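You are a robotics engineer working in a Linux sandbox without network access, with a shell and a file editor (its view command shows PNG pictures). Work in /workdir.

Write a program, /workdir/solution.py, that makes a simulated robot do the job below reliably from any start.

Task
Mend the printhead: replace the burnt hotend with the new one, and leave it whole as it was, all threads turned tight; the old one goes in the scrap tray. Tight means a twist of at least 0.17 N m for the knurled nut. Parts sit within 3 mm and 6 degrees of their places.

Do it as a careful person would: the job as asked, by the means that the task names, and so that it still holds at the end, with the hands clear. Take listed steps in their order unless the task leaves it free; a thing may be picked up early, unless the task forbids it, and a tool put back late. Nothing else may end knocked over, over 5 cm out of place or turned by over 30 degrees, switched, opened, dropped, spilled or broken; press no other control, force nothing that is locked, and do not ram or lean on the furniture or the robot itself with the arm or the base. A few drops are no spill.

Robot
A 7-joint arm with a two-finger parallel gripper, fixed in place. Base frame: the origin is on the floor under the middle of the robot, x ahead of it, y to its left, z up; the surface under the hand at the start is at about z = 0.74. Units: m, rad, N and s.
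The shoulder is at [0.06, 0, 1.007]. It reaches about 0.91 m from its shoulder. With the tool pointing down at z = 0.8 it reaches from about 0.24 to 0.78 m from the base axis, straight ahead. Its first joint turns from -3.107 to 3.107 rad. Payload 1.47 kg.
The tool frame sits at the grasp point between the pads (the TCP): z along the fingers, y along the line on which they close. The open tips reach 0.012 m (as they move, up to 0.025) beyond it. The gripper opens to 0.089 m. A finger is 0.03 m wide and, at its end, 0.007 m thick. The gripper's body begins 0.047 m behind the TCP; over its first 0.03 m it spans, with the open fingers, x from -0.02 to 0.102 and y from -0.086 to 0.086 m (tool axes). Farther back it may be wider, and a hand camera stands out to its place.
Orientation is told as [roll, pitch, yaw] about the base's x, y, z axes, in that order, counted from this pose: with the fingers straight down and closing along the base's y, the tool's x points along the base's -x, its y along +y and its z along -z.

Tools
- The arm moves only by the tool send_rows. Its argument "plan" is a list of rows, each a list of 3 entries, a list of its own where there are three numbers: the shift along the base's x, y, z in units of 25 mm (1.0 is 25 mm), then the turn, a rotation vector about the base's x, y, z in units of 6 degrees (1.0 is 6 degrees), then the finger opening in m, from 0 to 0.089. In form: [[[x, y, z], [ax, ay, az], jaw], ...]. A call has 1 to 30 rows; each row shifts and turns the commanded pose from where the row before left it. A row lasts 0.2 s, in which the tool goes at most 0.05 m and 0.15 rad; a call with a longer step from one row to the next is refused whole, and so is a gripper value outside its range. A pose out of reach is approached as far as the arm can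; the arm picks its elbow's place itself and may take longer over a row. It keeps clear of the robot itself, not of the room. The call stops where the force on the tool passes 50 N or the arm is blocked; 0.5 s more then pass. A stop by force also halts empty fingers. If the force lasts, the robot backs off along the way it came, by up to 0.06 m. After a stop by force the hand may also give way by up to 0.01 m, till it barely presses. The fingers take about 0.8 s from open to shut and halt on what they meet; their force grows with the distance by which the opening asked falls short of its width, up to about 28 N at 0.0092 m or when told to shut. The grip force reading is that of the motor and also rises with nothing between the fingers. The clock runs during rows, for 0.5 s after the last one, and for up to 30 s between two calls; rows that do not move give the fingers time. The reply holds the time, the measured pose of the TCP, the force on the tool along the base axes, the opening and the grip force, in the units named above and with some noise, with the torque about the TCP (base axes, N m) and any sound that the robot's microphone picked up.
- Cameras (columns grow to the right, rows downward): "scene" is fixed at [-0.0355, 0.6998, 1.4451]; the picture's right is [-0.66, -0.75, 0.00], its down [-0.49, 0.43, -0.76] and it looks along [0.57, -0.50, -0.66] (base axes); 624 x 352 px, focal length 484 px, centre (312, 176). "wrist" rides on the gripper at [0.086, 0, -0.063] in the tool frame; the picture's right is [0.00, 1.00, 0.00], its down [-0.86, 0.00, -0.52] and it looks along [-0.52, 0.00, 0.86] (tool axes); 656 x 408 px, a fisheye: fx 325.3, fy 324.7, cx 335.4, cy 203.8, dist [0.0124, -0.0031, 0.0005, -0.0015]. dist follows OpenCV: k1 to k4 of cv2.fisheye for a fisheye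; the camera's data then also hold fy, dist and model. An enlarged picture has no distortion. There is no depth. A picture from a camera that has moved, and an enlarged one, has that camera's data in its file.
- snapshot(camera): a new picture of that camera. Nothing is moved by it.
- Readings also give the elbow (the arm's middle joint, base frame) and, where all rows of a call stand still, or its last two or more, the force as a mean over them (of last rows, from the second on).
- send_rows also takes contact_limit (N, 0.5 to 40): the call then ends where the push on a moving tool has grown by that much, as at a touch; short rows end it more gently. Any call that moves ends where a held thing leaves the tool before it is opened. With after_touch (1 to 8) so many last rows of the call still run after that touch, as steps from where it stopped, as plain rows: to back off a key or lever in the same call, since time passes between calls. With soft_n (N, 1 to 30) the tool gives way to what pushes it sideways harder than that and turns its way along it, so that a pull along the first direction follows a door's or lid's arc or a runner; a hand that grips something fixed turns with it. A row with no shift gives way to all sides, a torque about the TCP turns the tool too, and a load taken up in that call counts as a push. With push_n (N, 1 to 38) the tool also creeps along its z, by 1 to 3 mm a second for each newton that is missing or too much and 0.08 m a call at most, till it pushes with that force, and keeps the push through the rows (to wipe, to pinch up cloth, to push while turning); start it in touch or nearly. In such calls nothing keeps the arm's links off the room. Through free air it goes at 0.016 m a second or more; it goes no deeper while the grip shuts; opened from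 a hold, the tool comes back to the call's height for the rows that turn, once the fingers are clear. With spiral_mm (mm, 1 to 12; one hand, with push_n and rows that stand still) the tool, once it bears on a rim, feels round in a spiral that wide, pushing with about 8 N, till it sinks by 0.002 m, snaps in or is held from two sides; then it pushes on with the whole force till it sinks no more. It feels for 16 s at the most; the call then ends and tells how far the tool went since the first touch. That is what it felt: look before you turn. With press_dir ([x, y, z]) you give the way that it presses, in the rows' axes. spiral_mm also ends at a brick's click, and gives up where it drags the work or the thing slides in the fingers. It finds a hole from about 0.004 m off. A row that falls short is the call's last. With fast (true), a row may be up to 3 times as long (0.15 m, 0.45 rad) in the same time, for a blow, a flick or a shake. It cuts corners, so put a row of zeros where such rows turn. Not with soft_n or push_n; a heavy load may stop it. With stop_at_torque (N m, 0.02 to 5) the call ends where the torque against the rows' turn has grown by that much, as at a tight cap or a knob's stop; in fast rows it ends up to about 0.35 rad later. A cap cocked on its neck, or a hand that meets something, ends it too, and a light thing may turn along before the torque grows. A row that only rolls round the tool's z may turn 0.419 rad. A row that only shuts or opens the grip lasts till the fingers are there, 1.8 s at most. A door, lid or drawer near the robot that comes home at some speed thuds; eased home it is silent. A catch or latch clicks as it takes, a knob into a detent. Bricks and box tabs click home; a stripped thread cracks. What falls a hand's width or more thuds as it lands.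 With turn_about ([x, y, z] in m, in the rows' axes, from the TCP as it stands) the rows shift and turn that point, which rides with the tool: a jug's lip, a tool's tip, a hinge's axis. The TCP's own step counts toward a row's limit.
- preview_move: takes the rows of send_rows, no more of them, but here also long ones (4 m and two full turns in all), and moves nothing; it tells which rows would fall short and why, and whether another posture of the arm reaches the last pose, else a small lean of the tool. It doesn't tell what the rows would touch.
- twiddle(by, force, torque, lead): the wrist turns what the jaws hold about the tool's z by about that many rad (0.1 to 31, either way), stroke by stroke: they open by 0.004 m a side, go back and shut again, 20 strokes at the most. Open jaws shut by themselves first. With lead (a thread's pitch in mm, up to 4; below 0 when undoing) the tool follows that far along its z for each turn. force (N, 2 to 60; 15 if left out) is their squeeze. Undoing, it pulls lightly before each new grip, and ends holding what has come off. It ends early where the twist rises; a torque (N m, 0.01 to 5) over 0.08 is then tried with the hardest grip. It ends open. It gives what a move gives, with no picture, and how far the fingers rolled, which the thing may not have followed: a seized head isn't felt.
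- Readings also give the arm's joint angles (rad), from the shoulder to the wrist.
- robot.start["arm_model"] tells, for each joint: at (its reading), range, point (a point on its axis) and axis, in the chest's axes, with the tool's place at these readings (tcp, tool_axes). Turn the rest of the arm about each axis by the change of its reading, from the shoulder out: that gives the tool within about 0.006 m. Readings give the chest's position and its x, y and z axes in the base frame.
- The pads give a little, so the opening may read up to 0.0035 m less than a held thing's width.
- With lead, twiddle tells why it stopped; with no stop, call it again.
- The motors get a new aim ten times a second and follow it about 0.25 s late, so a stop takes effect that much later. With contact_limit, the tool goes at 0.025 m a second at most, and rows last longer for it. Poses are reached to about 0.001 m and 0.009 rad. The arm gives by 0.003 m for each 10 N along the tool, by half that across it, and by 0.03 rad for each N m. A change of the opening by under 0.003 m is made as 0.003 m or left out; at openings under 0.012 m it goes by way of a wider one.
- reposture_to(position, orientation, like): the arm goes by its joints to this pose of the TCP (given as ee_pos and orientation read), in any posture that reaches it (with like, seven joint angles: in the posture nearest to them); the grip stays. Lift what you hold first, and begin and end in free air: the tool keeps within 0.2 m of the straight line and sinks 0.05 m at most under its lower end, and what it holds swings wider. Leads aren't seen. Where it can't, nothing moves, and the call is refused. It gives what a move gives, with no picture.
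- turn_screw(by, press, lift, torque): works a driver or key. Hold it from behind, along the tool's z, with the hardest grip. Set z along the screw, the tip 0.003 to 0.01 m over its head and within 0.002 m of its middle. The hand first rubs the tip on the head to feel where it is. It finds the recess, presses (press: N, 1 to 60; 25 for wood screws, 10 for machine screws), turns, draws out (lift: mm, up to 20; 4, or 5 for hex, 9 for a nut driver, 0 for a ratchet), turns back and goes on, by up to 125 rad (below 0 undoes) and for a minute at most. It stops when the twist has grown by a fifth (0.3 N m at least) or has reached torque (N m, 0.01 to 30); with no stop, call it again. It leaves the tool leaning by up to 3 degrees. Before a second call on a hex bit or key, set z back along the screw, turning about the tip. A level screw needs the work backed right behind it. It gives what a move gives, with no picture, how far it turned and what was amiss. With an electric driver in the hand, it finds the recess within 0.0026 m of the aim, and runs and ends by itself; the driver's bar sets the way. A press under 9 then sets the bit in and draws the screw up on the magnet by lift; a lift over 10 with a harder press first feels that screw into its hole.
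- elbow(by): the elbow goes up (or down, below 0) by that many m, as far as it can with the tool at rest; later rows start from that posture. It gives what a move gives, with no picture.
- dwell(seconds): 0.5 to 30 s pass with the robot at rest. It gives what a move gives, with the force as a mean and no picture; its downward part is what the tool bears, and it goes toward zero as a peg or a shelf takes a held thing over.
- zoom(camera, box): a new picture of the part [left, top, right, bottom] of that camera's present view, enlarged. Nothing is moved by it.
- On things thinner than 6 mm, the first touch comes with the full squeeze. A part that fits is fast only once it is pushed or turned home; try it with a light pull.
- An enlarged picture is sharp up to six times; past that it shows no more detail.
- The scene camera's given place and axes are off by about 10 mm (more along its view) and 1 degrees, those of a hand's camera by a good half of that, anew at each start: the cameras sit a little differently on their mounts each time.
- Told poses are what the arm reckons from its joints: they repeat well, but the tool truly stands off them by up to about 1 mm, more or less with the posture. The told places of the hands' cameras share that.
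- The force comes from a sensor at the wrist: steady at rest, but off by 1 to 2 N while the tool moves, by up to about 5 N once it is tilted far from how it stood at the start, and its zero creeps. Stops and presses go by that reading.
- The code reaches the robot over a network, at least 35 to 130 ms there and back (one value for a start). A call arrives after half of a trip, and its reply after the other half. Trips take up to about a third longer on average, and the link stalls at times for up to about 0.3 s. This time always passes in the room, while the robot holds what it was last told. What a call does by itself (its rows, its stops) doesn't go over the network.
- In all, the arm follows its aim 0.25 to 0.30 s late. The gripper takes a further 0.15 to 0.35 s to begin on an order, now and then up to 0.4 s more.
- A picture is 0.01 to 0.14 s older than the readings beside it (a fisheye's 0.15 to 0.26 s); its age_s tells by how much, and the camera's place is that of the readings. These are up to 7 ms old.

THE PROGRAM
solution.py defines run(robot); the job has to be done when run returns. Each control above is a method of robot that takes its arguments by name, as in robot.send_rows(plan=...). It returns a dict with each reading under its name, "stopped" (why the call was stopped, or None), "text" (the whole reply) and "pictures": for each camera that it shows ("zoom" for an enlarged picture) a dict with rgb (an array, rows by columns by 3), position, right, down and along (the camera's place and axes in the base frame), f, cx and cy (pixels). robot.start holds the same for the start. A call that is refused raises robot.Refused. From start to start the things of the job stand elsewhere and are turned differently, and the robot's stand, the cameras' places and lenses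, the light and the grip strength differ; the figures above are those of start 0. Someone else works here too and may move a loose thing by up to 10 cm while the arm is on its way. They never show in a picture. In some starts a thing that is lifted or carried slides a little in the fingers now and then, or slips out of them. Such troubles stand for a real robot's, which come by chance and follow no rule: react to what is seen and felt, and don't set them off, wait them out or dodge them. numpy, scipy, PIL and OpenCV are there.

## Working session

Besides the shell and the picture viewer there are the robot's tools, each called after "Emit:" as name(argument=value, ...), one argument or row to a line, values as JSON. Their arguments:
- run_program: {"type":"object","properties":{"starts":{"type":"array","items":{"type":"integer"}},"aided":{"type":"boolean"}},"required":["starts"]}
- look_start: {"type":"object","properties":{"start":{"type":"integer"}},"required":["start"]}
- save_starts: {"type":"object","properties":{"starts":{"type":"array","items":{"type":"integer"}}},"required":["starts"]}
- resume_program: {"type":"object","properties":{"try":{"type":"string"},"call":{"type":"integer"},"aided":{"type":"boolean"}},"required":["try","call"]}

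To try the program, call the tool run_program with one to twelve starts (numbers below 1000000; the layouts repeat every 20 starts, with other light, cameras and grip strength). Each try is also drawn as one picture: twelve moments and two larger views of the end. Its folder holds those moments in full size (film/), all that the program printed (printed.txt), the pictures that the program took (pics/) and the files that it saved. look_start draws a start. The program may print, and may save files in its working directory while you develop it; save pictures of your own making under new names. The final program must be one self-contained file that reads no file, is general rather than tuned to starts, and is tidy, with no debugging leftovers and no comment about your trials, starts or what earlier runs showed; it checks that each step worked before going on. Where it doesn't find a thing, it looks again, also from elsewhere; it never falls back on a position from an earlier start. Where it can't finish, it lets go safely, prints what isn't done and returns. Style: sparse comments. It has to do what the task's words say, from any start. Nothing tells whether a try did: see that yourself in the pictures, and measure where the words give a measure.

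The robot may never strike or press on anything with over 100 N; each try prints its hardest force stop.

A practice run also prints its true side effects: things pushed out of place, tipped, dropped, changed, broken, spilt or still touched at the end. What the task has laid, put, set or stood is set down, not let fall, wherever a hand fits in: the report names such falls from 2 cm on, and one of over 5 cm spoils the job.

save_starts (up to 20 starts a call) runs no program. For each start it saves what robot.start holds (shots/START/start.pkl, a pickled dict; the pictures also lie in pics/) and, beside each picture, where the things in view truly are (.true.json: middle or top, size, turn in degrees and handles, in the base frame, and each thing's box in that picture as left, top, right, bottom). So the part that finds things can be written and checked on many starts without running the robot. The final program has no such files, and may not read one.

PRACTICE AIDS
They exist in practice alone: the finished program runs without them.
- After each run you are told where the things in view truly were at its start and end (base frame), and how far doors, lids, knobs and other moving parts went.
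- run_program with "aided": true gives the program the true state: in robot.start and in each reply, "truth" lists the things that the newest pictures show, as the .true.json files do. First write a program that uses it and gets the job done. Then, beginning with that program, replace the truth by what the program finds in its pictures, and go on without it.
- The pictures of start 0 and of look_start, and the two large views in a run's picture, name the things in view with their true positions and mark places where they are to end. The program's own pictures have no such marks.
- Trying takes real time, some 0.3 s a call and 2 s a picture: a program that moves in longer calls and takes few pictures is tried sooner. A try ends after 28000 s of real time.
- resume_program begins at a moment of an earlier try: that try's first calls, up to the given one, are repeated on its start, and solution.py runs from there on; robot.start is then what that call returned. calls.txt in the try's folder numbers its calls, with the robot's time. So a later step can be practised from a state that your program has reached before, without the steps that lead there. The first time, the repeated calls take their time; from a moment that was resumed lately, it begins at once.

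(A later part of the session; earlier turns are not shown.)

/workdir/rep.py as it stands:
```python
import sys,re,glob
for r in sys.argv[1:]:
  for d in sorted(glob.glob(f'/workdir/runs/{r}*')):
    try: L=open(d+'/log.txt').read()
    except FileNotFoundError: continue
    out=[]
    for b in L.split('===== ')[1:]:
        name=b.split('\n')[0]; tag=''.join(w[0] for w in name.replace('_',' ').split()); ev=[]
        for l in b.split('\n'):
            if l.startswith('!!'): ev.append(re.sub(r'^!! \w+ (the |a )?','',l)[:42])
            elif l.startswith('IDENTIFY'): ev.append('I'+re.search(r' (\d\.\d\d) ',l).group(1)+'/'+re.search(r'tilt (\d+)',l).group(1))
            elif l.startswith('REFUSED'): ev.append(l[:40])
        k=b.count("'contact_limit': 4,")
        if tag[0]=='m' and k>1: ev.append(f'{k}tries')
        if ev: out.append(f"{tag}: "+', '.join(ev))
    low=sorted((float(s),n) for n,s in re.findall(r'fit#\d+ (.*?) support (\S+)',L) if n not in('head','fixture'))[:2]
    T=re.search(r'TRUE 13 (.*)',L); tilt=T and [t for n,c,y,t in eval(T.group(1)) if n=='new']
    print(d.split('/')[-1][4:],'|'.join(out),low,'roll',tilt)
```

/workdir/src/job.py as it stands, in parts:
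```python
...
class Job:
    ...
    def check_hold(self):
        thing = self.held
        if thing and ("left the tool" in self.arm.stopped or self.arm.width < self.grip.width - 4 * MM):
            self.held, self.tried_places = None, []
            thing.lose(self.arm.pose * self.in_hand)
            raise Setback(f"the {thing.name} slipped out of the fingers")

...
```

Emit:
run_program(
  starts=[1030,1031],
  aided=false,
)

```text
start 1030: the program ran to its end; ended at 1027 s after 684 calls; force stops 0; side effects: none; picture: runs/063_start1030/film.png
truly, at the start (base frame, m): new hotend middle [0.347, 0.421, 0.751], turned -160.0 degrees; purple clamp middle [0.244, 0.484, 0.774], turned -45.0 degrees; black fan middle [0.244, 0.484, 0.793], turned -45.0 degrees; grey fan cover middle [0.244, 0.484, 0.798], turned -45.0 degrees; knurled nut middle [0.221, 0.508, 0.813], turned -45.0 degrees; knurled nut middle [0.267, 0.461, 0.813], turned -45.0 degrees; burnt hotend middle [0.239, 0.479, 0.769], turned -45.0 degrees; scrap tray top [0.104, 0.541, 0.744], turned -13.0 degrees; leaflet middle [0.466, 0.558, 0.873], turned -52.0 degrees; scrap tray middle [0.104, 0.541, 0.753], turned -13.0 degrees
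truly, at the end (base frame, m): new hotend middle [0.239, 0.479, 0.769], turned -46.0 degrees; purple clamp middle [0.243, 0.485, 0.774], turned -45.0 degrees; black fan middle [0.243, 0.484, 0.793], turned -45.0 degrees; grey fan cover middle [0.244, 0.484, 0.798], turned -45.0 degrees; knurled nut middle [0.221, 0.508, 0.813], turned -97.0 degrees; knurled nut middle [0.267, 0.461, 0.813], turned -91.0 degrees; burnt hotend middle [0.101, 0.539, 0.755], turned 61.0 degrees; scrap tray top [0.104, 0.541, 0.744], turned -13.0 degrees; scrap tray middle [0.104, 0.541, 0.753], turned -13.0 degrees; leaflet middle [0.466, 0.558, 0.873], turned -52.0 degrees
The hotend is replaced and both nuts are tight.

start 1031: the program ran to its end; ended at 1030 s after 745 calls; force stops 0; side effects: none; picture: runs/063_start1031/film.png
truly, at the start (base frame, m): new hotend middle [0.195, 0.355, 0.751], turned 51.0 degrees; purple clamp middle [0.208, 0.52, 0.774], turned -45.0 degrees; black fan middle [0.208, 0.52, 0.793], turned -45.0 degrees; grey fan cover middle [0.208, 0.52, 0.798], turned -45.0 degrees; knurled nut middle [0.185, 0.543, 0.813], turned -45.0 degrees; knurled nut middle [0.232, 0.496, 0.813], turned -45.0 degrees; burnt hotend middle [0.203, 0.514, 0.769], turned -45.0 degrees; scrap tray top [0.135, 0.762, 0.744], turned -26.0 degrees; leaflet middle [0.381, 0.574, 0.873], turned -39.0 degrees
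truly, at the end (base frame, m): new hotend middle [0.204, 0.515, 0.769], turned -45.0 degrees; purple clamp middle [0.208, 0.52, 0.774], turned -45.0 degrees; black fan middle [0.208, 0.52, 0.793], turned -44.0 degrees; grey fan cover middle [0.209, 0.519, 0.798], turned -44.0 degrees; knurled nut middle [0.185, 0.543, 0.813], turned -28.0 degrees; knurled nut middle [0.232, 0.496, 0.813], turned -130.0 degrees; burnt hotend middle [0.134, 0.769, 0.755], turned -26.0 degrees; scrap tray top [0.135, 0.762, 0.744], turned -26.0 degrees; leaflet middle [0.381, 0.574, 0.873], turned -39.0 degrees; scrap tray middle [0.135, 0.762, 0.753], turned -26.0 degrees
The hotend is replaced and both nuts are tight.
```

Emit:
run_program(
  starts=[1032,1033,1034,1035,1036,1037,1038,1039,1040,1041],
  aided=false,
)

```text
start 1032: the program ran to its end; ended at 962 s after 688 calls; force stops 0; side effects: none; picture: runs/064_start1032/film.png
truly, at the start (base frame, m): new hotend middle [0.42, -0.341, 0.751], turned -25.0 degrees; purple clamp middle [0.414, -0.244, 0.774], turned -135.0 degrees; black fan middle [0.414, -0.244, 0.793], turned -135.0 degrees; grey fan cover middle [0.414, -0.244, 0.798], turned -135.0 degrees; knurled nut middle [0.437, -0.221, 0.813], turned -135.0 degrees; knurled nut middle [0.39, -0.267, 0.813], turned -135.0 degrees; burnt hotend middle [0.408, -0.239, 0.769], turned -135.0 degrees; scrap tray top [0.498, -0.034, 0.744], turned -158.0 degrees; scrap tray middle [0.498, -0.034, 0.753], turned -158.0 degrees; leaflet middle [0.536, -0.438, 0.873], turned -135.0 degrees; orange filament spool middle [0.739, 0.18, 0.816], turned -130.0 degrees
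truly, at the end (base frame, m): new hotend middle [0.408, -0.239, 0.769], turned -134.0 degrees; purple clamp middle [0.414, -0.244, 0.774], turned -135.0 degrees; black fan middle [0.414, -0.244, 0.793], turned -135.0 degrees; grey fan cover middle [0.414, -0.244, 0.798], turned -135.0 degrees; knurled nut middle [0.437, -0.221, 0.813], turned 173.0 degrees; knurled nut middle [0.39, -0.267, 0.813], turned -178.0 degrees; burnt hotend middle [0.498, -0.031, 0.755], turned -83.0 degrees; scrap tray top [0.498, -0.034, 0.744], turned -158.0 degrees; leaflet middle [0.536, -0.438, 0.873], turned -135.0 degrees; scrap tray middle [0.498, -0.034, 0.753], turned -158.0 degrees
The hotend is replaced and both nuts are tight.

start 1033: the program ran to its end; ended at 984 s after 689 calls; force stops 0; side effects: none; picture: runs/064_start1033/film.png
truly, at the start (base frame, m): new hotend middle [0.573, 0.2, 0.751], turned 42.0 degrees; purple clamp middle [0.565, 0.07, 0.774], turned -90.0 degrees; grey fan cover middle [0.565, 0.07, 0.798], turned -90.0 degrees; knurled nut middle [0.565, 0.103, 0.813], turned -90.0 degrees; knurled nut middle [0.565, 0.037, 0.813], turned -90.0 degrees; burnt hotend middle [0.558, 0.07, 0.769], turned -90.0 degrees; scrap tray top [0.58, 0.319, 0.744], turned -74.0 degrees
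truly, at the end (base frame, m): new hotend middle [0.558, 0.07, 0.769], turned -90.0 degrees; purple clamp middle [0.566, 0.07, 0.774], turned -90.0 degrees; black fan middle [0.566, 0.07, 0.793], turned -90.0 degrees; grey fan cover middle [0.565, 0.07, 0.798], turned -90.0 degrees; knurled nut middle [0.565, 0.103, 0.813], turned -133.0 degrees; knurled nut middle [0.565, 0.037, 0.813], turned -121.0 degrees; burnt hotend middle [0.579, 0.319, 0.755], turned 1.0 degrees; scrap tray top [0.58, 0.319, 0.744], turned -74.0 degrees; leaflet middle [0.789, 0.119, 0.873], turned -93.0 degrees; scrap tray middle [0.58, 0.319, 0.753], turned -74.0 degrees
The hotend is replaced and both nuts are tight.

start 1034: the program ran to its end; ended at 1052 s after 706 calls; force stops 0; side effects: none; picture: runs/064_start1034/film.png
truly, at the start (base frame, m): new hotend middle [0.374, 0.16, 0.751], turned -177.0 degrees; purple clamp middle [0.465, 0.27, 0.774], turned -90.0 degrees; black fan middle [0.465, 0.27, 0.793], turned -90.0 degrees; grey fan cover middle [0.465, 0.27, 0.798], turned -90.0 degrees; knurled nut middle [0.465, 0.303, 0.813], turned -90.0 degrees; knurled nut middle [0.465, 0.237, 0.813], turned -90.0 degrees; burnt hotend middle [0.458, 0.27, 0.769], turned -90.0 degrees; scrap tray top [0.409, 0.51, 0.744], turned -98.0 degrees; leaflet middle [0.672, 0.211, 0.873], turned -89.0 degrees
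truly, at the end (base frame, m): new hotend middle [0.457, 0.269, 0.769], turned -90.0 degrees; purple clamp middle [0.465, 0.27, 0.774], turned -90.0 degrees; black fan middle [0.465, 0.27, 0.793], turned -90.0 degrees; grey fan cover middle [0.465, 0.269, 0.798], turned -91.0 degrees; knurled nut middle [0.465, 0.303, 0.813], turned -157.0 degrees; knurled nut middle [0.465, 0.237, 0.813], turned -144.0 degrees; burnt hotend middle [0.405, 0.513, 0.755], turned -23.0 degrees; scrap tray top [0.409, 0.51, 0.744], turned -98.0 degrees; leaflet middle [0.672, 0.211, 0.873], turned -89.0 degrees; scrap tray middle [0.409, 0.51, 0.753], turned -98.0 degrees
The hotend is replaced and both nuts are tight.

start 1035: the program ran to its end; ended at 997 s after 720 calls; force stops 0; side effects: none; picture: runs/064_start1035/film.png
truly, at the start (base frame, m): new hotend middle [0.556, -0.091, 0.751], turned -39.0 degrees; purple clamp middle [0.465, 0.17, 0.774], turned -90.0 degrees; black fan middle [0.465, 0.17, 0.793], turned -90.0 degrees; grey fan cover middle [0.465, 0.17, 0.798], turned -90.0 degrees; knurled nut middle [0.465, 0.203, 0.813], turned -90.0 degrees; knurled nut middle [0.465, 0.137, 0.813], turned -90.0 degrees; burnt hotend middle [0.458, 0.17, 0.769], turned -90.0 degrees; scrap tray top [0.388, 0.381, 0.744], turned -82.0 degrees; leaflet middle [0.672, 0.183, 0.873], turned -89.0 degrees; scrap tray middle [0.388, 0.381, 0.753], turned -82.0 degrees
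truly, at the end (base frame, m): new hotend middle [0.458, 0.17, 0.769], turned -90.0 degrees; purple clamp middle [0.465, 0.17, 0.774], turned -90.0 degrees; black fan middle [0.465, 0.171, 0.793], turned -90.0 degrees; grey fan cover middle [0.465, 0.17, 0.798], turned -90.0 degrees; knurled nut middle [0.465, 0.203, 0.813], turned -145.0 degrees; knurled nut middle [0.465, 0.137, 0.813], turned -134.0 degrees; burnt hotend middle [0.391, 0.382, 0.755], turned -8.0 degrees; scrap tray top [0.388, 0.381, 0.744], turned -82.0 degrees; leaflet middle [0.672, 0.183, 0.873], turned -89.0 degrees; scrap tray middle [0.388, 0.381, 0.753], turned -82.0 degrees
The hotend is replaced and both nuts are tight.

start 1036: the program ran to its end; ended at 999 s after 681 calls; force stops 0; side effects: none; picture: runs/064_start1036/film.png
truly, at the start (base frame, m): new hotend middle [0.158, 0.462, 0.751], turned -91.0 degrees; purple clamp middle [0.244, 0.555, 0.774], turned -45.0 degrees; black fan middle [0.244, 0.555, 0.793], turned -45.0 degrees; grey fan cover middle [0.244, 0.555, 0.798], turned -45.0 degrees; knurled nut middle [0.221, 0.578, 0.813], turned -45.0 degrees; knurled nut middle [0.267, 0.532, 0.813], turned -45.0 degrees; burnt hotend middle [0.239, 0.55, 0.769], turned -45.0 degrees; scrap tray top [0.108, 0.644, 0.744], turned -73.0 degrees
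truly, at the end (base frame, m): new hotend middle [0.239, 0.55, 0.769], turned -45.0 degrees; purple clamp middle [0.244, 0.555, 0.774], turned -45.0 degrees; black fan middle [0.244, 0.555, 0.793], turned -45.0 degrees; grey fan cover middle [0.244, 0.556, 0.798], turned -46.0 degrees; knurled nut middle [0.221, 0.578, 0.813], turned -99.0 degrees; knurled nut middle [0.267, 0.532, 0.813], turned -95.0 degrees; burnt hotend middle [0.105, 0.645, 0.755], turned 2.0 degrees; scrap tray top [0.108, 0.644, 0.744], turned -73.0 degrees; leaflet middle [0.382, 0.719, 0.873], turned -45.0 degrees; scrap tray middle [0.108, 0.644, 0.753], turned -73.0 degrees
The hotend is replaced and both nuts are tight.

start 1037: the program ran to its end; ended at 1093 s after 756 calls; force stops 0; side effects: none; picture: runs/064_start1037/film.png
truly, at the start (base frame, m): new hotend middle [0.397, 0.086, 0.751], turned -123.0 degrees; purple clamp middle [0.515, 0.12, 0.774], turned -90.0 degrees; black fan middle [0.515, 0.12, 0.793], turned -90.0 degrees; grey fan cover middle [0.515, 0.12, 0.798], turned -90.0 degrees; knurled nut middle [0.515, 0.153, 0.813], turned -90.0 degrees; knurled nut middle [0.515, 0.087, 0.813], turned -90.0 degrees; burnt hotend middle [0.508, 0.12, 0.769], turned -90.0 degrees; scrap tray top [0.582, 0.378, 0.744], turned -103.0 degrees; orange filament spool middle [0.445, 0.65, 0.816], turned -85.0 degrees
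truly, at the end (base frame, m): new hotend middle [0.508, 0.12, 0.769], turned -90.0 degrees; purple clamp middle [0.515, 0.12, 0.774], turned -90.0 degrees; black fan middle [0.516, 0.121, 0.793], turned -90.0 degrees; grey fan cover middle [0.515, 0.12, 0.798], turned -90.0 degrees; knurled nut middle [0.515, 0.153, 0.813], turned -141.0 degrees; knurled nut middle [0.515, 0.087, 0.813], turned 18.0 degrees; burnt hotend middle [0.578, 0.381, 0.755], turned -28.0 degrees; scrap tray top [0.582, 0.378, 0.744], turned -103.0 degrees; leaflet middle [0.701, 0.0, 0.873], turned -78.0 degrees; scrap tray middle [0.582, 0.378, 0.753], turned -103.0 degrees
The hotend is replaced and both nuts are tight.

start 1038: the program ran to its end; ended at 1071 s after 721 calls; force stops 0; side effects: none; picture: runs/064_start1038/film.png
truly, at the start (base frame, m): new hotend middle [0.623, 0.131, 0.751], turned -78.0 degrees; purple clamp middle [0.597, 0.272, 0.774], turned -45.0 degrees; black fan middle [0.597, 0.272, 0.793], turned -45.0 degrees; grey fan cover middle [0.597, 0.272, 0.798], turned -45.0 degrees; knurled nut middle [0.574, 0.296, 0.813], turned -45.0 degrees; knurled nut middle [0.621, 0.249, 0.813], turned -45.0 degrees; burnt hotend middle [0.592, 0.267, 0.769], turned -45.0 degrees; scrap tray top [0.393, 0.401, 0.744], turned -48.0 degrees; orange filament spool middle [0.173, 0.598, 0.816], turned -40.0 degrees; scrap tray middle [0.393, 0.401, 0.753], turned -48.0 degrees; blue rail middle [0.059, 0.613, 0.758], turned -47.0 degrees
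truly, at the end (base frame, m): new hotend middle [0.593, 0.267, 0.769], turned -46.0 degrees; purple clamp middle [0.597, 0.273, 0.774], turned -45.0 degrees; black fan middle [0.598, 0.274, 0.793], turned -45.0 degrees; grey fan cover middle [0.597, 0.273, 0.798], turned -45.0 degrees; knurled nut middle [0.574, 0.296, 0.813], turned -62.0 degrees; knurled nut middle [0.621, 0.249, 0.813], turned -49.0 degrees; burnt hotend middle [0.389, 0.4, 0.755], turned 28.0 degrees; scrap tray top [0.393, 0.401, 0.744], turned -48.0 degrees; leaflet middle [0.754, 0.44, 0.873], turned -44.0 degrees; scrap tray middle [0.393, 0.401, 0.753], turned -48.0 degrees
The hotend is replaced and both nuts are tight.

start 1039: the program ran to its end; ended at 1078 s after 742 calls; force stops 0; side effects: none; picture: runs/064_start1039/film.png
truly, at the start (base frame, m): new hotend middle [0.723, -0.216, 0.751], turned 95.0 degrees; purple clamp middle [0.665, 0.02, 0.774], turned -90.0 degrees; black fan middle [0.665, 0.02, 0.793], turned -90.0 degrees; grey fan cover middle [0.665, 0.02, 0.798], turned -90.0 degrees; knurled nut middle [0.665, 0.053, 0.813], turned -90.0 degrees; knurled nut middle [0.665, -0.013, 0.813], turned -90.0 degrees; burnt hotend middle [0.658, 0.02, 0.769], turned -90.0 degrees; scrap tray top [0.702, 0.256, 0.744], turned -74.0 degrees
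truly, at the end (base frame, m): new hotend middle [0.658, 0.019, 0.769], turned -90.0 degrees; purple clamp middle [0.665, 0.019, 0.774], turned -90.0 degrees; black fan middle [0.665, 0.02, 0.793], turned -89.0 degrees; grey fan cover middle [0.665, 0.019, 0.798], turned -90.0 degrees; knurled nut middle [0.665, 0.053, 0.813], turned -132.0 degrees; knurled nut middle [0.665, -0.013, 0.813], turned -114.0 degrees; burnt hotend middle [0.707, 0.258, 0.755], turned 2.0 degrees; scrap tray top [0.702, 0.256, 0.744], turned -74.0 degrees; leaflet middle [0.882, 0.016, 0.873], turned -89.0 degrees; scrap tray middle [0.702, 0.256, 0.753], turned -74.0 degrees
The hotend is replaced and both nuts are tight.

start 1040: the program ran to its end; ended at 1412 s after 1011 calls; force stops 0; side effects: none; picture: runs/064_start1040/film.png
truly, at the start (base frame, m): new hotend middle [0.482, 0.379, 0.751], turned 98.0 degrees; purple clamp middle [0.465, 0.27, 0.774], turned -90.0 degrees; black fan middle [0.465, 0.27, 0.793], turned -90.0 degrees; grey fan cover middle [0.465, 0.27, 0.798], turned -90.0 degrees; knurled nut middle [0.465, 0.303, 0.813], turned -90.0 degrees; knurled nut middle [0.465, 0.237, 0.813], turned -90.0 degrees; burnt hotend middle [0.458, 0.27, 0.769], turned -90.0 degrees; scrap tray top [0.453, 0.48, 0.744], turned -84.0 degrees; scrap tray middle [0.453, 0.48, 0.753], turned -84.0 degrees
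truly, at the end (base frame, m): new hotend middle [0.458, 0.27, 0.769], turned -90.0 degrees; purple clamp middle [0.465, 0.27, 0.774], turned -90.0 degrees; black fan middle [0.464, 0.27, 0.793], turned -90.0 degrees; grey fan cover middle [0.466, 0.27, 0.798], turned -90.0 degrees; knurled nut middle [0.465, 0.303, 0.813], turned -157.0 degrees; knurled nut middle [0.465, 0.237, 0.813], turned -148.0 degrees; burnt hotend middle [0.457, 0.48, 0.755], turned -10.0 degrees; scrap tray top [0.453, 0.48, 0.744], turned -84.0 degrees; leaflet middle [0.691, 0.235, 0.873], turned -88.0 degrees; scrap tray middle [0.453, 0.48, 0.753], turned -84.0 degrees
The hotend is replaced and both nuts are tight.

start 1041: the program ran to its end; ended at 1026 s after 711 calls; force stops 0; side effects: none; picture: runs/064_start1041/film.png
truly, at the start (base frame, m): new hotend middle [0.426, 0.347, 0.751], turned -118.0 degrees; purple clamp middle [0.315, 0.484, 0.774], turned -45.0 degrees; black fan middle [0.315, 0.484, 0.793], turned -45.0 degrees; grey fan cover middle [0.315, 0.484, 0.798], turned -45.0 degrees; knurled nut middle [0.291, 0.508, 0.813], turned -45.0 degrees; knurled nut middle [0.338, 0.461, 0.813], turned -45.0 degrees; burnt hotend middle [0.309, 0.479, 0.769], turned -45.0 degrees; scrap tray top [0.201, 0.624, 0.744], turned -18.0 degrees; scrap tray middle [0.201, 0.624, 0.753], turned -18.0 degrees; orange filament spool middle [-0.11, 0.81, 0.816], turned -40.0 degrees; leaflet middle [0.471, 0.66, 0.873], turned -46.0 degrees
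truly, at the end (base frame, m): new hotend middle [0.31, 0.479, 0.769], turned -45.0 degrees; purple clamp middle [0.315, 0.484, 0.774], turned -45.0 degrees; black fan middle [0.315, 0.485, 0.793], turned -45.0 degrees; grey fan cover middle [0.315, 0.484, 0.798], turned -44.0 degrees; knurled nut middle [0.291, 0.508, 0.813], turned -89.0 degrees; knurled nut middle [0.338, 0.461, 0.813], turned -85.0 degrees; burnt hotend middle [0.198, 0.622, 0.755], turned 57.0 degrees; scrap tray top [0.201, 0.624, 0.744], turned -18.0 degrees; scrap tray middle [0.201, 0.624, 0.753], turned -18.0 degrees; leaflet middle [0.471, 0.66, 0.873], turned -46.0 degrees
The hotend is replaced and both nuts are tight.
```

```bash
cd /workdir; python3 rep.py 063 064 | sed 's/ slipped out of the fingers/ SLIP/g; s/I0.00\/0, /0 /g' | cut -c1-400
```

```text
start1030  [(0.74, 'right nut (held)'), (0.79, 'right nut (held)')] roll []
start1031 mc: 3tries [(0.72, 'right nut (held)'), (0.73, 'right nut (held)')] roll []
start1032 mc: 3tries|mfc: 2tries [(0.83, 'right nut'), (0.84, 'fan')] roll []
start1033 mfc: 2tries [(0.77, 'right nut (held)'), (0.79, 'clamp')] roll []
start1034 mc: 3tries [(0.79, 'right nut'), (0.84, 'new hotend (held)')] roll []
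start1035 torn: right nut SLIP, I0.90/3|mc: 3tries|mfc: 2tries [(0.77, 'right nut'), (0.79, 'right nut (held)')] roll []
start1036 mc: 3tries [(0.82, 'fan'), (0.84, 'right nut')] roll []
start1037 mnh: 4tries|mc: 3tries [(0.82, 'new hotend (held)'), (0.82, 'new hotend (held)')] roll []
start1038 mc: I0.79/0, 3tries|mfc: 2tries [(0.31, 'clamp'), (0.62, 'scrap tray')] roll []
start1039 mnh: I0.90/0|mc: 3tries [(0.45, 'new hotend'), (0.82, 'left nut')] roll []
start1040 mnh: new hotend does not sit right, new hotend does not sit right, 15tries|mc: 3tries|mfc: 2tries [(0.8, 'new hotend'), (0.81, 'fan')] roll []
start1041 sorn: I0.85/2 [(0.26, 'right nut'), (0.74, 'left nut (held)')] roll []
```

```bash
cd /workdir && awk '/===== mount new hotend/,/===== mount clamp/' runs/064_start1040/log.txt | grep -E "fit#|!!" | sed 's/ \[[0-9., -]*\] yaw [-0-9.]* tilt [0-9.]* fx//' | cut -c1-110 | head -90
```

```text
    fit#332 new hotend support 0.93 [-109.9, 17.1, 11.7] yaw -171.8 tilt 0.1
    fit#335 new hotend support 0.92 [-109.9, 17.5, 11.6] yaw -171.8 tilt 0.2
    fit#346 new hotend (held) support 0.87 [-1.2, -8.4, 49.1] yaw 0.1 tilt 0.1
    fit#346 fixture support 0.61 [-0.2, -0.6, 0.0] yaw 0.0 tilt 0.0
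    fit#352 new hotend support 0.90 [0.2, -7.6, 29.6] yaw 0.1 tilt 3.8
    fit#354 new hotend support 0.90 [0.4, -7.5, 29.5] yaw 0.6 tilt 0.2
    fit#357 new hotend support 0.90 [0.5, -7.7, 29.5] yaw 0.6 tilt 0.2
    fit#363 new hotend (held) support 0.87 [0.6, -7.9, 49.7] yaw -0.5 tilt 0.3
    fit#363 fixture support 0.57 [-0.3, -0.5, 0.0] yaw 0.0 tilt 0.0
    fit#372 new hotend support 0.88 [0.3, -8.1, 29.4] yaw 0.1 tilt 6.6
    fit#374 new hotend support 0.85 [0.4, -8.0, 29.3] yaw 0.3 tilt 0.1
    fit#377 new hotend support 0.86 [0.3, -8.2, 29.4] yaw 0.7 tilt 0.2
    fit#384 new hotend (held) support 0.87 [-0.1, -7.6, 49.3] yaw 0.0 tilt 0.1
    fit#384 fixture support 0.53 [-0.4, -0.5, 0.0] yaw 0.0 tilt 0.0
    fit#394 new hotend support 0.89 [0.3, -7.8, 29.8] yaw 0.4 tilt 5.5
    fit#396 new hotend support 0.85 [0.6, -7.8, 29.3] yaw 0.6 tilt 0.1
    fit#399 new hotend support 0.87 [0.7, -8.1, 29.2] yaw 1.0 tilt 0.2
    fit#409 new hotend (held) support 0.86 [0.4, -7.5, 49.5] yaw 0.4 tilt 0.2
    fit#409 fixture support 0.53 [-0.0, -0.8, 0.0] yaw 0.0 tilt 0.0
    fit#414 new hotend support 0.88 [0.2, -8.0, 29.6] yaw -0.2 tilt 4.0
    fit#416 new hotend support 0.88 [0.4, -7.9, 29.4] yaw 0.3 tilt 0.2
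    fit#419 new hotend support 0.86 [0.4, -8.0, 29.4] yaw 0.3 tilt 0.1
    fit#427 new hotend (held) support 0.85 [-0.2, -8.1, 49.3] yaw 0.6 tilt 0.3
    fit#427 fixture support 0.55 [-0.4, -0.8, 0.0] yaw 0.0 tilt 0.0
    fit#437 new hotend support 0.89 [0.2, -8.4, 28.7] yaw 0.4 tilt 6.6
    fit#439 new hotend support 0.86 [0.2, -8.2, 29.1] yaw 0.5 tilt 0.1
    fit#442 new hotend support 0.84 [0.5, -8.4, 29.3] yaw 0.7 tilt 0.1
    fit#452 new hotend (held) support 0.88 [-0.1, -8.1, 48.8] yaw 0.0 tilt 0.3
    fit#452 fixture support 0.62 [-0.3, -0.5, 0.0] yaw 0.0 tilt 0.0
    fit#462 new hotend support 0.92 [-0.9, -7.5, 29.6] yaw -0.5 tilt 6.6
!! Setback the new hotend does not sit right
    fit#464 new hotend support 0.86 [-0.8, -7.7, 29.4] yaw -0.6 tilt 0.1
    fit#467 new hotend support 0.82 [-0.9, -8.0, 29.1] yaw -0.5 tilt 0.1
    fit#477 new hotend (held) support 0.91 [-0.6, -7.6, 49.2] yaw -0.1 tilt 0.3
    fit#477 fixture support 0.89 [-0.3, -0.2, 0.0] yaw 0.0 tilt 0.0
    fit#483 new hotend support 0.95 [-0.4, -7.6, 29.6] yaw 0.3 tilt 3.6
    fit#485 new hotend support 0.90 [-0.6, -7.7, 29.5] yaw -0.1 tilt 0.2
    fit#488 new hotend support 0.89 [-0.8, -7.8, 29.4] yaw -0.1 tilt 0.2
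    fit#494 new hotend (held) support 0.90 [0.7, -8.2, 50.2] yaw -0.1 tilt 0.1
    fit#494 fixture support 0.81 [-0.1, -0.5, 0.0] yaw 0.0 tilt 0.0
    fit#504 new hotend support 0.94 [-0.5, -7.9, 29.4] yaw 0.1 tilt 4.4
    fit#506 new hotend support 0.88 [-0.8, -7.6, 29.5] yaw 0.2 tilt 0.2
    fit#509 new hotend support 0.86 [-0.8, -8.1, 29.2] yaw -0.2 tilt 0.2
    fit#515 new hotend (held) support 0.89 [-0.9, -8.3, 48.4] yaw -0.0 tilt 0.2
    fit#515 fixture support 0.82 [-0.4, -0.5, 0.0] yaw 0.0 tilt 0.0
    fit#525 new hotend support 0.93 [-0.8, -8.3, 29.7] yaw -0.2 tilt 4.2
    fit#527 new hotend support 0.91 [-1.0, -8.3, 29.6] yaw -0.5 tilt 0.3
    fit#530 new hotend support 0.87 [-1.0, -8.4, 29.3] yaw -0.5 tilt 0.2
    fit#540 new hotend (held) support 0.90 [1.0, -6.7, 49.2] yaw -0.6 tilt 0.2
    fit#540 fixture support 0.72 [-0.2, -0.3, 0.0] yaw 0.1 tilt 0.0
    fit#545 new hotend support 0.90 [-0.4, -7.3, 29.4] yaw -0.3 tilt 7.0
    fit#547 new hotend support 0.84 [-0.3, -7.4, 29.2] yaw -0.3 tilt 0.1
    fit#550 new hotend support 0.80 [-0.5, -7.6, 29.2] yaw -0.5 tilt 0.1
    fit#560 new hotend (held) support 0.89 [0.2, -8.0, 48.9] yaw -0.4 tilt 0.1
    fit#560 fixture support 0.88 [-0.2, -0.2, 0.0] yaw 0.1 tilt 0.0
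    fit#565 new hotend support 0.89 [-0.4, -7.6, 29.4] yaw -0.1 tilt 7.0
    fit#567 new hotend support 0.83 [-0.4, -7.6, 29.4] yaw -0.1 tilt 0.0
    fit#570 new hotend support 0.82 [-0.6, -8.0, 29.2] yaw -0.2 tilt 0.1
    fit#580 new hotend (held) support 0.89 [0.4, -8.0, 49.9] yaw 0.1 tilt 0.3
    fit#580 fixture support 0.82 [-0.2, -0.5, 0.0] yaw 0.1 tilt 0.0
    fit#590 new hotend support 0.91 [-0.8, -7.5, 29.5] yaw -0.1 tilt 7.1
!! Setback the new hotend does not sit right
    fit#592 new hotend support 0.86 [-0.8, -7.7, 29.4] yaw -0.1 tilt 0.0
    fit#595 new hotend support 0.85 [-0.4, -8.0, 29.3] yaw -0.0 tilt 0.1
    fit#605 new hotend (held) support 0.88 [0.5, -7.4, 49.5] yaw -0.7 tilt 0.3
    fit#605 fixture support 0.87 [-0.1, -0.1, 0.0] yaw 0.0 tilt 0.0
    fit#615 new hotend support 0.91 [-0.6, -7.9, 29.9] yaw 0.1 tilt 3.7
    fit#617 new hotend support 0.89 [-0.7, -7.9, 29.7] yaw -0.3 tilt 0.2
    fit#620 new hotend support 0.91 [-0.7, -8.1, 29.4] yaw -0.3 tilt 0.2
    fit#628 new hotend (held) support 0.88 [0.3, -7.1, 49.6] yaw -0.4 tilt 0.3
    fit#628 fixture support 0.89 [-0.1, -0.3, 0.0] yaw 0.0 tilt 0.0
    fit#634 new hotend support 0.92 [-0.6, -7.3, 29.6] yaw -0.3 tilt 7.1
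    fit#636 new hotend support 0.88 [-0.6, -7.4, 29.4] yaw -0.3 tilt 0.0
    fit#639 new hotend support 0.85 [-0.7, -7.6, 29.1] yaw -0.1 tilt 0.0
    fit#649 new hotend (held) support 0.89 [0.5, -7.8, 49.0] yaw -1.1 tilt 0.3
    fit#649 fixture support 0.94 [-0.2, -0.3, 0.0] yaw 0.1 tilt 0.0
    fit#654 new hotend support 0.88 [-0.8, -7.7, 29.5] yaw -0.3 tilt 0.4
```

```bash
cd /workdir && cat fitview.py; sed -n 1,140p src/vision.py
```

```text
from vt import *
def things_by_name():
    n,c,f,cl,b,nw,tr=make_things()
    d={t.name:t for t in [*n,c,f,cl,b,nw,tr]}; d['nut']=n[0]; d['fixture']=Thing('fixture',fixture_shape(),1); d['head']=Thing('head',printhead_shape([*n,c,cl]),1); return d
TH=things_by_name()
def fits(run):
    out=[]
    with open(f'/workdir/runs/{run}/fits.pkl','rb') as f:
        while True:
            try: out.append(pickle.load(f))
            except EOFError: break
    zs=sorted(glob.glob(f'/workdir/runs/{run}/pics/*zoom.png'),key=lambda p:int(os.path.basename(p).split('_')[0]))
    js=[json.load(open(p[:-4]+'.json')) for p in zs]
    keys=np.array([[*j['position'],j['cx']/1e3,j['cy']/1e3,j['f']/1e3] for j in js])
    ns=sorted({f['n'] for f in out})
    for f in out:
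        if 'key' in f: f['path']=zs[np.linalg.norm(keys-np.array(f['key'])/[1,1,1,1e3,1e3,1e3],axis=1).argmin()]
        else: f['path']=zs[ns.index(f['n'])]
    return out
def loadpic(p):
    j=json.load(open(p[:-4]+'.json')); j['rgb']=cv2.imread(p)[...,::-1]; return j
def view_of(f):
    m=nominal(); m.told=Pose(*f['told']); m.pose=Pose(*f['mount']); m.cast=f['cast']
    v=View(loadpic(f['path']),m,f['tcp'],f['w']); v.others=[(TH[n].shape,Pose(p,R)) for n,p,R in f['others']]; return v
def fitpic(f,pose=None,scale=1.5,crop=None):
    v=view_of(f); im=draw(v,[(TH[f['name']].shape,pose or Pose(*f['pose']))],scale,v.others)
    cv2.putText(im,f"{f['n']} {f['name']} {f['s']:.2f}",(4,16),0,0.55,(0,255,255),1); return im
if __name__=='__main__':
    F=[f for f in fits(sys.argv[1]) if str(f['n']) in sys.argv[3:]]
    mont([fitpic(f,scale=float(sys.argv[2])) for f in F],'/tmp/fit.png',2)
# Pictures

BINS = 12
UNMOVED = np.zeros((1, 3))
LYING = (3 * MM, 3 * MM, 0.2 * MM, 0.003, 0.003, 0.08)
ANYHOW = (4 * MM, 4 * MM, 4 * MM, 0.15, 0.15, 0.15)
MAT_CHROMA = np.array([-0.19, 0.25])


def rise(x, edge, width):
    return np.clip((x - edge) / width + 0.5, 0, 1)


def told_pose(pic):
    return Pose(pic["position"], np.array([pic["right"], pic["down"], pic["along"]]).T)


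class Mount:
    """The hand camera: its pose in the tool's axes and its colour cast."""

    def __init__(self, pic, tool):
        self.told = tool.inv * told_pose(pic)
        self.pose, self.cast = self.told, None


class View:
    """One picture. A hand picture is placed by the tool's pose and the camera's mount on it."""

    def __init__(self, pic, mount=None, tcp=None, opening=0.0):
        self.pic, self.mount, self.blind = pic, mount, []
        self.rgb = np.ascontiguousarray(pic["rgb"]).astype(np.uint8)
        self.h, self.w = self.rgb.shape[:2]
        if mount:
            self.tool = Pose(tcp, rot(*rotvec(told_pose(pic).R @ mount.told.R.T)))
            self.blind = [(finger_shape(round(opening, 3)), self.tool)]

    @property
    def camera(self):
        return self.tool * self.mount.pose if self.mount else told_pose(self.pic)

    @cached_property
    def halved(self):
        rgb = cv2.resize(self.rgb, None, fx=0.5, fy=0.5, interpolation=cv2.INTER_AREA)
        view = View({**self.pic, "rgb": rgb, **{k: self.pic[k] / 2 for k in ("f", "fy", "cx", "cy") if k in self.pic}})
        view.mount, view.tool, view.blind = self.mount, self.tool, self.blind
        return view

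    @cached_property
    def tone(self):
        return cv2.GaussianBlur(np.log(self.rgb.astype(np.float32) + 30), (0, 0), 0.9)

    @cached_property
    def oriented(self):
        """Edge strength for each of BINS directions, spread over a few pixels."""
        smooth = cv2.GaussianBlur(np.log(cv2.medianBlur(self.rgb, 3).astype(np.float32) + 30), (0, 0), 0.9)
        gx, gy = (cv2.Sobel(smooth, cv2.CV_32F, *d) / 8 for d in ((1, 0), (0, 1)))
        xx, xy, yy = (gx * gx).sum(2), (gx * gy).sum(2), (gy * gy).sum(2)
        maps = []
        for a in np.arange(BINS) * PI / BINS:
            across = (xx * np.cos(a) ** 2 + xy * np.sin(2 * a) + yy * np.sin(a) ** 2).clip(0)
            g = (np.sqrt(across) - 1.5 * np.sqrt((xx + yy - across).clip(0))).clip(0).astype(np.float32)
            g = cv2.GaussianBlur(cv2.dilate(g / (g + 0.06), np.ones((3, 3))), (0, 0), 1.2)
            maps.append(np.round(g * 255).astype(np.uint8))
        return np.array(maps)

    @cached_property
    def chroma(self):
        """Log red and log blue over green, and the log of green."""
        c = np.log(cv2.GaussianBlur(cv2.medianBlur(self.rgb, 3), (0, 0), 0.8).astype(np.float32) + 10)
        return c[..., 0] - c[..., 1], c[..., 2] - c[..., 1], c[..., 1]

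    @cached_property
    def mat_colour(self):
        """The mat is the bluest large area."""
        a, b, light = self.chroma
        blue = np.where((a + b < 0.4) & (light > 3.5), b - a, -9)
        mat = blue > np.percentile(blue, 97) - 0.12
        return np.array([np.median(c[mat]) for c in (a, b, light)])

    @cached_property
    def colours(self):
        cast = self.mount.cast if self.mount else None
        if cast is None:
            cast = self.mat_colour[:2] - MAT_CHROMA
        a, b, light = self.chroma[0] - float(cast[0]), self.chroma[1] - float(cast[1]), self.chroma[2]
        blue, red = rise(b - a, 0.72, 0.2), rise(a, 0.5, 0.2) * rise(b, -0.45, 0.2) * rise(-b, -0.3, 0.2)
        mat = rise(b - a, 0.25, 0.1) * (1 - blue) * rise(-np.abs(a + b - 0.06), -0.2, 0.1)
        dim = np.median(light[mat > 0.5]) if (mat > 0.5).mean() > 0.02 else 4.7
        purple, brass = rise(np.minimum(a, b), 0.16, 0.16), rise(np.minimum(a + 0.3, -b), 0.3, 0.25)
        return {"mat": mat, "other": 1 - mat, "blue": blue, "red": red, "not red": 1 - red,
                "purple": purple, "brass": brass, "vivid": np.maximum(purple, brass),
                "pale": rise(-np.hypot(a, b), -0.2, 0.1) * rise(light, dim - 0.3, 0.4),
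                "dark": rise(-light, 0.5 - dim, 0.5) * (1 - blue)}

    def project(self, pts, camera=None):
        c = (camera or self.camera).inv(pts)
        pic, z = self.pic, np.maximum(c[..., 2], 1e-6)
        x, y = c[..., 0] / z, c[..., 1] / z
        if pic.get("model") == "fisheye":
            r = np.maximum(np.sqrt(x * x + y * y), 1e-9)
            t = np.arctan(r)
            k = t * np.polyval([*pic["dist"][::-1], 1], t * t) / r
            x, y = x * k, y * k
        return np.stack([pic["cx"] + pic["f"] * x, pic["cy"] + pic.get("fy", pic["f"]) * y], -1) - 0.5

    def inside(self, px, margin=2):
        x, y = px[..., 0], px[..., 1]
        return (x >= margin) & (y >= margin) & (x < self.w - 1 - margin) & (y < self.h - 1 - margin)

    def sample(self, image, px, *layer):
        x, y = (np.round(px[..., k].clip(0, n - 1)).astype(int) for k, n in enumerate((self.w, self.h)))
        return image[(*layer, y, x)] * self.inside(px)

    def scale(self, point):
        """Pixels per metre at that point."""
        return self.pic["f"] / np.linalg.norm(point - self.camera.p)

    def silhouette(self, bodies):
        mask = np.zeros((self.h, self.w), np.uint8)
        for shape, pose in [*bodies, *self.blind]:
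            for pts in shape.hulls:
                px = self.project(pose(pts)).clip(-3000, 3000)
                cv2.fillConvexPoly(mask, cv2.convexHull(px.round().astype(np.int32)), 1)
        return cv2.dilate(mask, np.ones((7, 7))) > 0

    def visible_edges(self, shape, pose, others=()):
        """Points (in the shape's axes), their pixels and the edges' normals in the picture."""
        eye = self.camera.p
        local, tangents = shape.edges(pose.inv(eye))
        pts = pose(local)
        px = self.project(pts)
        along = self.project(pts + tangents @ pose.R.T * 0.1 * MM) - px
        length = np.linalg.norm(along, axis=1)
        ok = self.inside(px, 4) & (length > 0.03 * MM * self.scale(pose.p))
        ok[ok] = ~hidden(pts[ok], eye, [(shape, pose), *others, *self.blind])
        return local[ok], px[ok], along[ok][:, ::-1] * (1, -1) / length[ok, None]

    def nearest_edges(self, px, normals, reach):
        """Offsets along the normals to the likeliest edges, and how clear those are."""
        steps = np.arange(-np.ceil(reach) - 1, np.ceil(reach) + 1.1, 0.5)
```

```bash
cd /workdir && awk '/===== mount new hotend/,/===== mount clamp/' runs/064_start1040/log.txt | sed -n '14,45p' | cut -c1-230; grep -n "def fixture_shape" -A22 src/shapes.py; grep -n "def hotend_shape" -A18 src/shapes.py
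```

```text
  343  {'n': 1, 'd': [0.0, 0.0, 1.8]} t517.4 [0.505,0.3835,0.7805] [0.002,-0.002,0.148] [0.1,0.0,-0.5] 0.018 27.7 -0.01 j3,7 0.293 -2.423 
  344  {'n': 25, 'd': [-74.1, -113.3, 64.9]} t523.1 [0.4313,0.2706,0.844] [0.002,-0.004,-3.135] [-0.2,0.0,-0.7] 0.018 27.8 -0.02 j3,7 -0.141 0.599 
  345  {'contact_limit': 8, 'n': 5, 'd': [0.0, 0.0, -35.0]} t525.4 [0.4307,0.271,0.8095] [0.002,-0.004,-3.133] [0.0,0.0,-0.6] 0.018 27.7 -0.01 j3,7 -0.131 0.586 
    fit#346 new hotend (held) support 0.87 [455.6, 271.2, 789.1] yaw -89.7 tilt 0.1 fx [-1.2, -8.4, 49.1] yaw 0.1 tilt 0.1
    fit#346 fixture support 0.61 [463.4, 270.1, 740.0] yaw -89.7 tilt 0.0 fx [-0.2, -0.6, 0.0] yaw 0.0 tilt 0.0
  347  {'n': 2, 'd': [0.1, -1.0, -5.1]} t527.0 [0.4312,0.2697,0.8039] [0.002,-0.004,-3.133] [0.0,0.0,-0.7] 0.018 27.9 -0.01 j3,7 -0.131 0.581 
  348  {'n': 1, 'd': [-0.3, 0.2, 0.4]} t527.9 [0.4309,0.2698,0.8049] [0.002,-0.004,-3.133] [0.1,0.1,-0.7] 0.018 28.1 -0.01 j3,7 -0.131 0.583 
  349  {'contact_limit': 4, 'n': 19, 'd': [0.0, 0.0, -18.5]} t532.3 [0.4312,0.2698,0.7895] [-0.005,0.0,-3.133] [-0.1,-0.4,0.5] 0.018 27.9 -0.01 j3,7 -0.178 0.552 ['stopped in row 19: the force on the tool changed by as much as was
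  350  {'n': 1, 'd': [0.0, 0.0, 0.0]} t533.8 [0.4312,0.2698,0.7895] [-0.005,0.0,-3.133] [0.1,-0.1,-0.1] 0.0288 0.0 -0.02 j3,7 -0.178 0.552 
  351  {'n': 5, 'd': [0.0, 0.0, 35.0]} t535.4 [0.4309,0.2698,0.8249] [-0.007,0.0,-3.133] [-0.1,0.1,-0.5] 0.0288 0.1 -0.02 j3,7 -0.185 0.574 
    fit#352 new hotend support 0.90 [456.4, 269.7, 769.6] yaw -89.7 tilt 3.8 fx [0.2, -7.6, 29.6] yaw 0.1 tilt 3.8
  353  {'n': 2, 'd': [1.1, 0.0, 0.3]} t536.9 [0.4321,0.27,0.8244] [0.002,-0.006,3.142] [0.0,0.1,0.0] 0.0288 0.0 -0.02 j3,7 -0.187 0.586 
    fit#354 new hotend support 0.90 [456.5, 269.5, 769.5] yaw -89.2 tilt 0.2 fx [0.4, -7.5, 29.5] yaw 0.6 tilt 0.2
  355  {'n': 1, 'd': [0.0, -0.7, -8.0]} t538.3 [0.432,0.2693,0.8169] [0.002,-0.005,-3.135] [0.2,0.0,-0.2] 0.0288 0.2 -0.01 j3,7 -0.183 0.574 
  356  {'contact_limit': 6, 'n': 7, 'd': [0.0, 0.0, -27.0]} t540.4 [0.4318,0.2691,0.7897] [0.002,-0.005,-3.133] [0.3,-0.1,-0.2] 0.0288 0.1 -0.01 j3,7 -0.171 0.559 
    fit#357 new hotend support 0.90 [456.4, 269.4, 769.5] yaw -89.2 tilt 0.2 fx [0.5, -7.7, 29.5] yaw 0.6 tilt 0.2
  358  {'n': 1, 'd': [0.3, -0.0, 0.1]} t541.8 [0.4319,0.269,0.7898] [-0.006,0.0,-3.124] [0.2,0.0,-0.2] 0.0288 0.0 0.0 j3,7 -0.169 0.545 
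  359  {'n': 1, 'd': [0.0, 0.0, 0.0]} t543.3 [0.4319,0.269,0.7898] [-0.006,0.0,-3.124] [0.2,0.0,-0.2] 0.0184 28.4 0.0 j3,7 -0.169 0.545 
  360  {'n': 4, 'd': [0.0, 0.0, 6.0]} t544.7 [0.4326,0.269,0.7959] [-0.006,0.0,-3.126] [0.0,-0.2,-0.8] 0.0184 27.9 -0.02 j3,7 -0.171 0.546 
  361  {'n': 2, 'd': [0.0, 0.0, 14.0]} t545.8 [0.4323,0.2685,0.8101] [-0.006,0.0,-3.124] [0.0,0.2,-0.5] 0.0184 27.7 -0.02 j3,7 -0.175 0.555 
  362  {'n': 2, 'd': [-0.5, 0.7, 0.0]} t546.9 [0.4317,0.2694,0.8103] [0.002,-0.003,3.142] [-0.3,0.0,-0.8] 0.0184 28.3 -0.02 j3,7 -0.176 0.581 
    fit#363 new hotend (held) support 0.87 [456.1, 269.3, 789.7] yaw -90.2 tilt 0.3 fx [0.6, -7.9, 49.7] yaw -0.5 tilt 0.3
    fit#363 fixture support 0.57 [463.5, 270.2, 740.0] yaw -89.7 tilt 0.0 fx [-0.3, -0.5, 0.0] yaw 0.0 tilt 0.0
  364  {'n': 2, 'd': [-0.7, 0.2, -5.3]} t548.5 [0.4303,0.2702,0.8043] [0.002,-0.005,-3.135] [0.1,-0.3,-0.5] 0.0184 27.9 -0.02 j3,7 -0.171 0.572 
  365  {'n': 1, 'd': [0.8, -0.1, 0.1]} t549.3 [0.4315,0.2697,0.8047] [0.002,-0.004,-3.135] [0.0,0.0,-0.9] 0.0184 27.6 -0.02 j3,7 -0.173 0.569 
  366  {'n': 1, 'd': [-0.1, 0.2, -0.1]} t550.2 [0.4313,0.2695,0.8044] [-0.002,0.007,-3.134] [-0.1,-0.2,-0.6] 0.0184 28.2 -0.02 j3,7 -0.175 0.576 
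  367  {'n': 1, 'd': [0.0, 0.3, 0.1]} t551.0 [0.4317,0.2704,0.8044] [-0.002,0.007,-3.134] [-0.2,0.1,-0.7] 0.0184 28.2 -0.03 j3,7 -0.173 0.578 
  368  {'n': 1, 'd': [-0.2, -0.2, 0.0]} t551.9 [0.4312,0.2699,0.8043] [0.002,-0.005,-3.135] [0.0,-0.1,-0.4] 0.0184 27.8 -0.02 j3,7 -0.171 0.571 
  369  {'contact_limit': 4, 'n': 18, 'd': [0.0, 0.0, -17.8]} t556.2 [0.4313,0.2705,0.7901] [0.002,-0.002,-3.135] [-0.3,-0.1,0.6] 0.018 27.9 -0.02 j3,7 -0.166 0.567 ['stopped in row 18: the force on the tool changed by as much as w
  370  {'n': 1, 'd': [0.0, 0.0, 0.0]} t557.5 [0.4313,0.2705,0.79] [0.002,-0.002,-3.137] [-0.1,0.0,-0.1] 0.0292 0.1 -0.02 j3,7 -0.166 0.569 
  371  {'n': 5, 'd': [0.0, 0.0, 35.0]} t559.1 [0.4313,0.2701,0.8251] [0.002,0.0,-3.137] [0.1,0.1,-0.5] 0.0292 0.0 -0.02 j3,7 -0.173 0.588 
    fit#372 new hotend support 0.88 [455.9, 269.6, 769.4] yaw -89.6 tilt 6.6 fx [0.3, -8.1, 29.4] yaw 0.1 tilt 6.6
22:def fixture_shape():
23-    s = Shape()
24-    s.prism(outline(128, 104, 6, 0, -4), 0, 6)
25-    s.prism(outline(90, 76, 5, 0, -4), 6, 16.2)
26-    for side in (-1, 1):
27-        s.cylinder(2.9, 16, STUD_TOP, STUD_X * side, rims=False)
28-        s.solid(outline(6.4, 4, 0, 9.5 * side, 16.5), 16, 30)
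29-        for y in (-47.5, 39.5):
30-            s.solid(circle(4, 55.5 * side, y, 8), 6, 9)
31-    return s
32-
33-
34-def bridge_shape(height, span, arch, deck):
35-    """A bar, solid from arch to deck, on two feet with a hole for each stud."""
36-    s = Shape()
37-    s.solid(outline(84, 46, 4), arch, deck)
38-    s.ring(outline(84, 46, 4), height)
39-    for side in (-1, 1):
40-        foot = np.array([(span, 23), (38, 23), (42, 19), (42, -19), (38, -23), (span, -23)]) * (side, 1)
41-        s.solid(foot, 0, height)
42-        s.ring(foot, 0)
43-        for x, y in foot:
44-            s.line([(x, y, 0), (x, y, arch if abs(x) == span else height)])
92:def hotend_shape(block, body):
93-    s = Shape()
94-    s.cylinder(3.9, -26, -22.1, axes=ALONG_Y, rims=False)
95-    s.solid(circle(1, n=4), -30.5, -26, ALONG_Y)
96-    s.prism(outline(17.7, 16.2), -22.1, -10.1, ALONG_Y)
97-    s.solid(circle(5.5, n=12), -5.2, 20.8, ALONG_Y)
98-    for y in -5.2 + FIN_PITCH * np.arange(7):
99-        s.cylinder(11, y, y + 1.55, axes=ALONG_Y)
100-    s.cylinder(6, 20.8, 27.1, axes=ALONG_Y, rims=False)
101-    s.cylinder(8, 27.1, 30.7, axes=ALONG_Y)
102-    s.spot(block, level(outline(8, 5, 0, 0, -16), 6))
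103-    s.spot(body, [(x, y, 6) for x in (-2, 2) for y in (0, 8, 16, 24, 28)])
104-    s.spot("mat", level(np.r_[outline(48, 36), [(0, 46), (0, -46)]], -11))
105-    return s
106-
107-
108-def tray_shape():
109-    s = Shape()
110-    s.ring(outline(119, 99, 5), 25.5)
```

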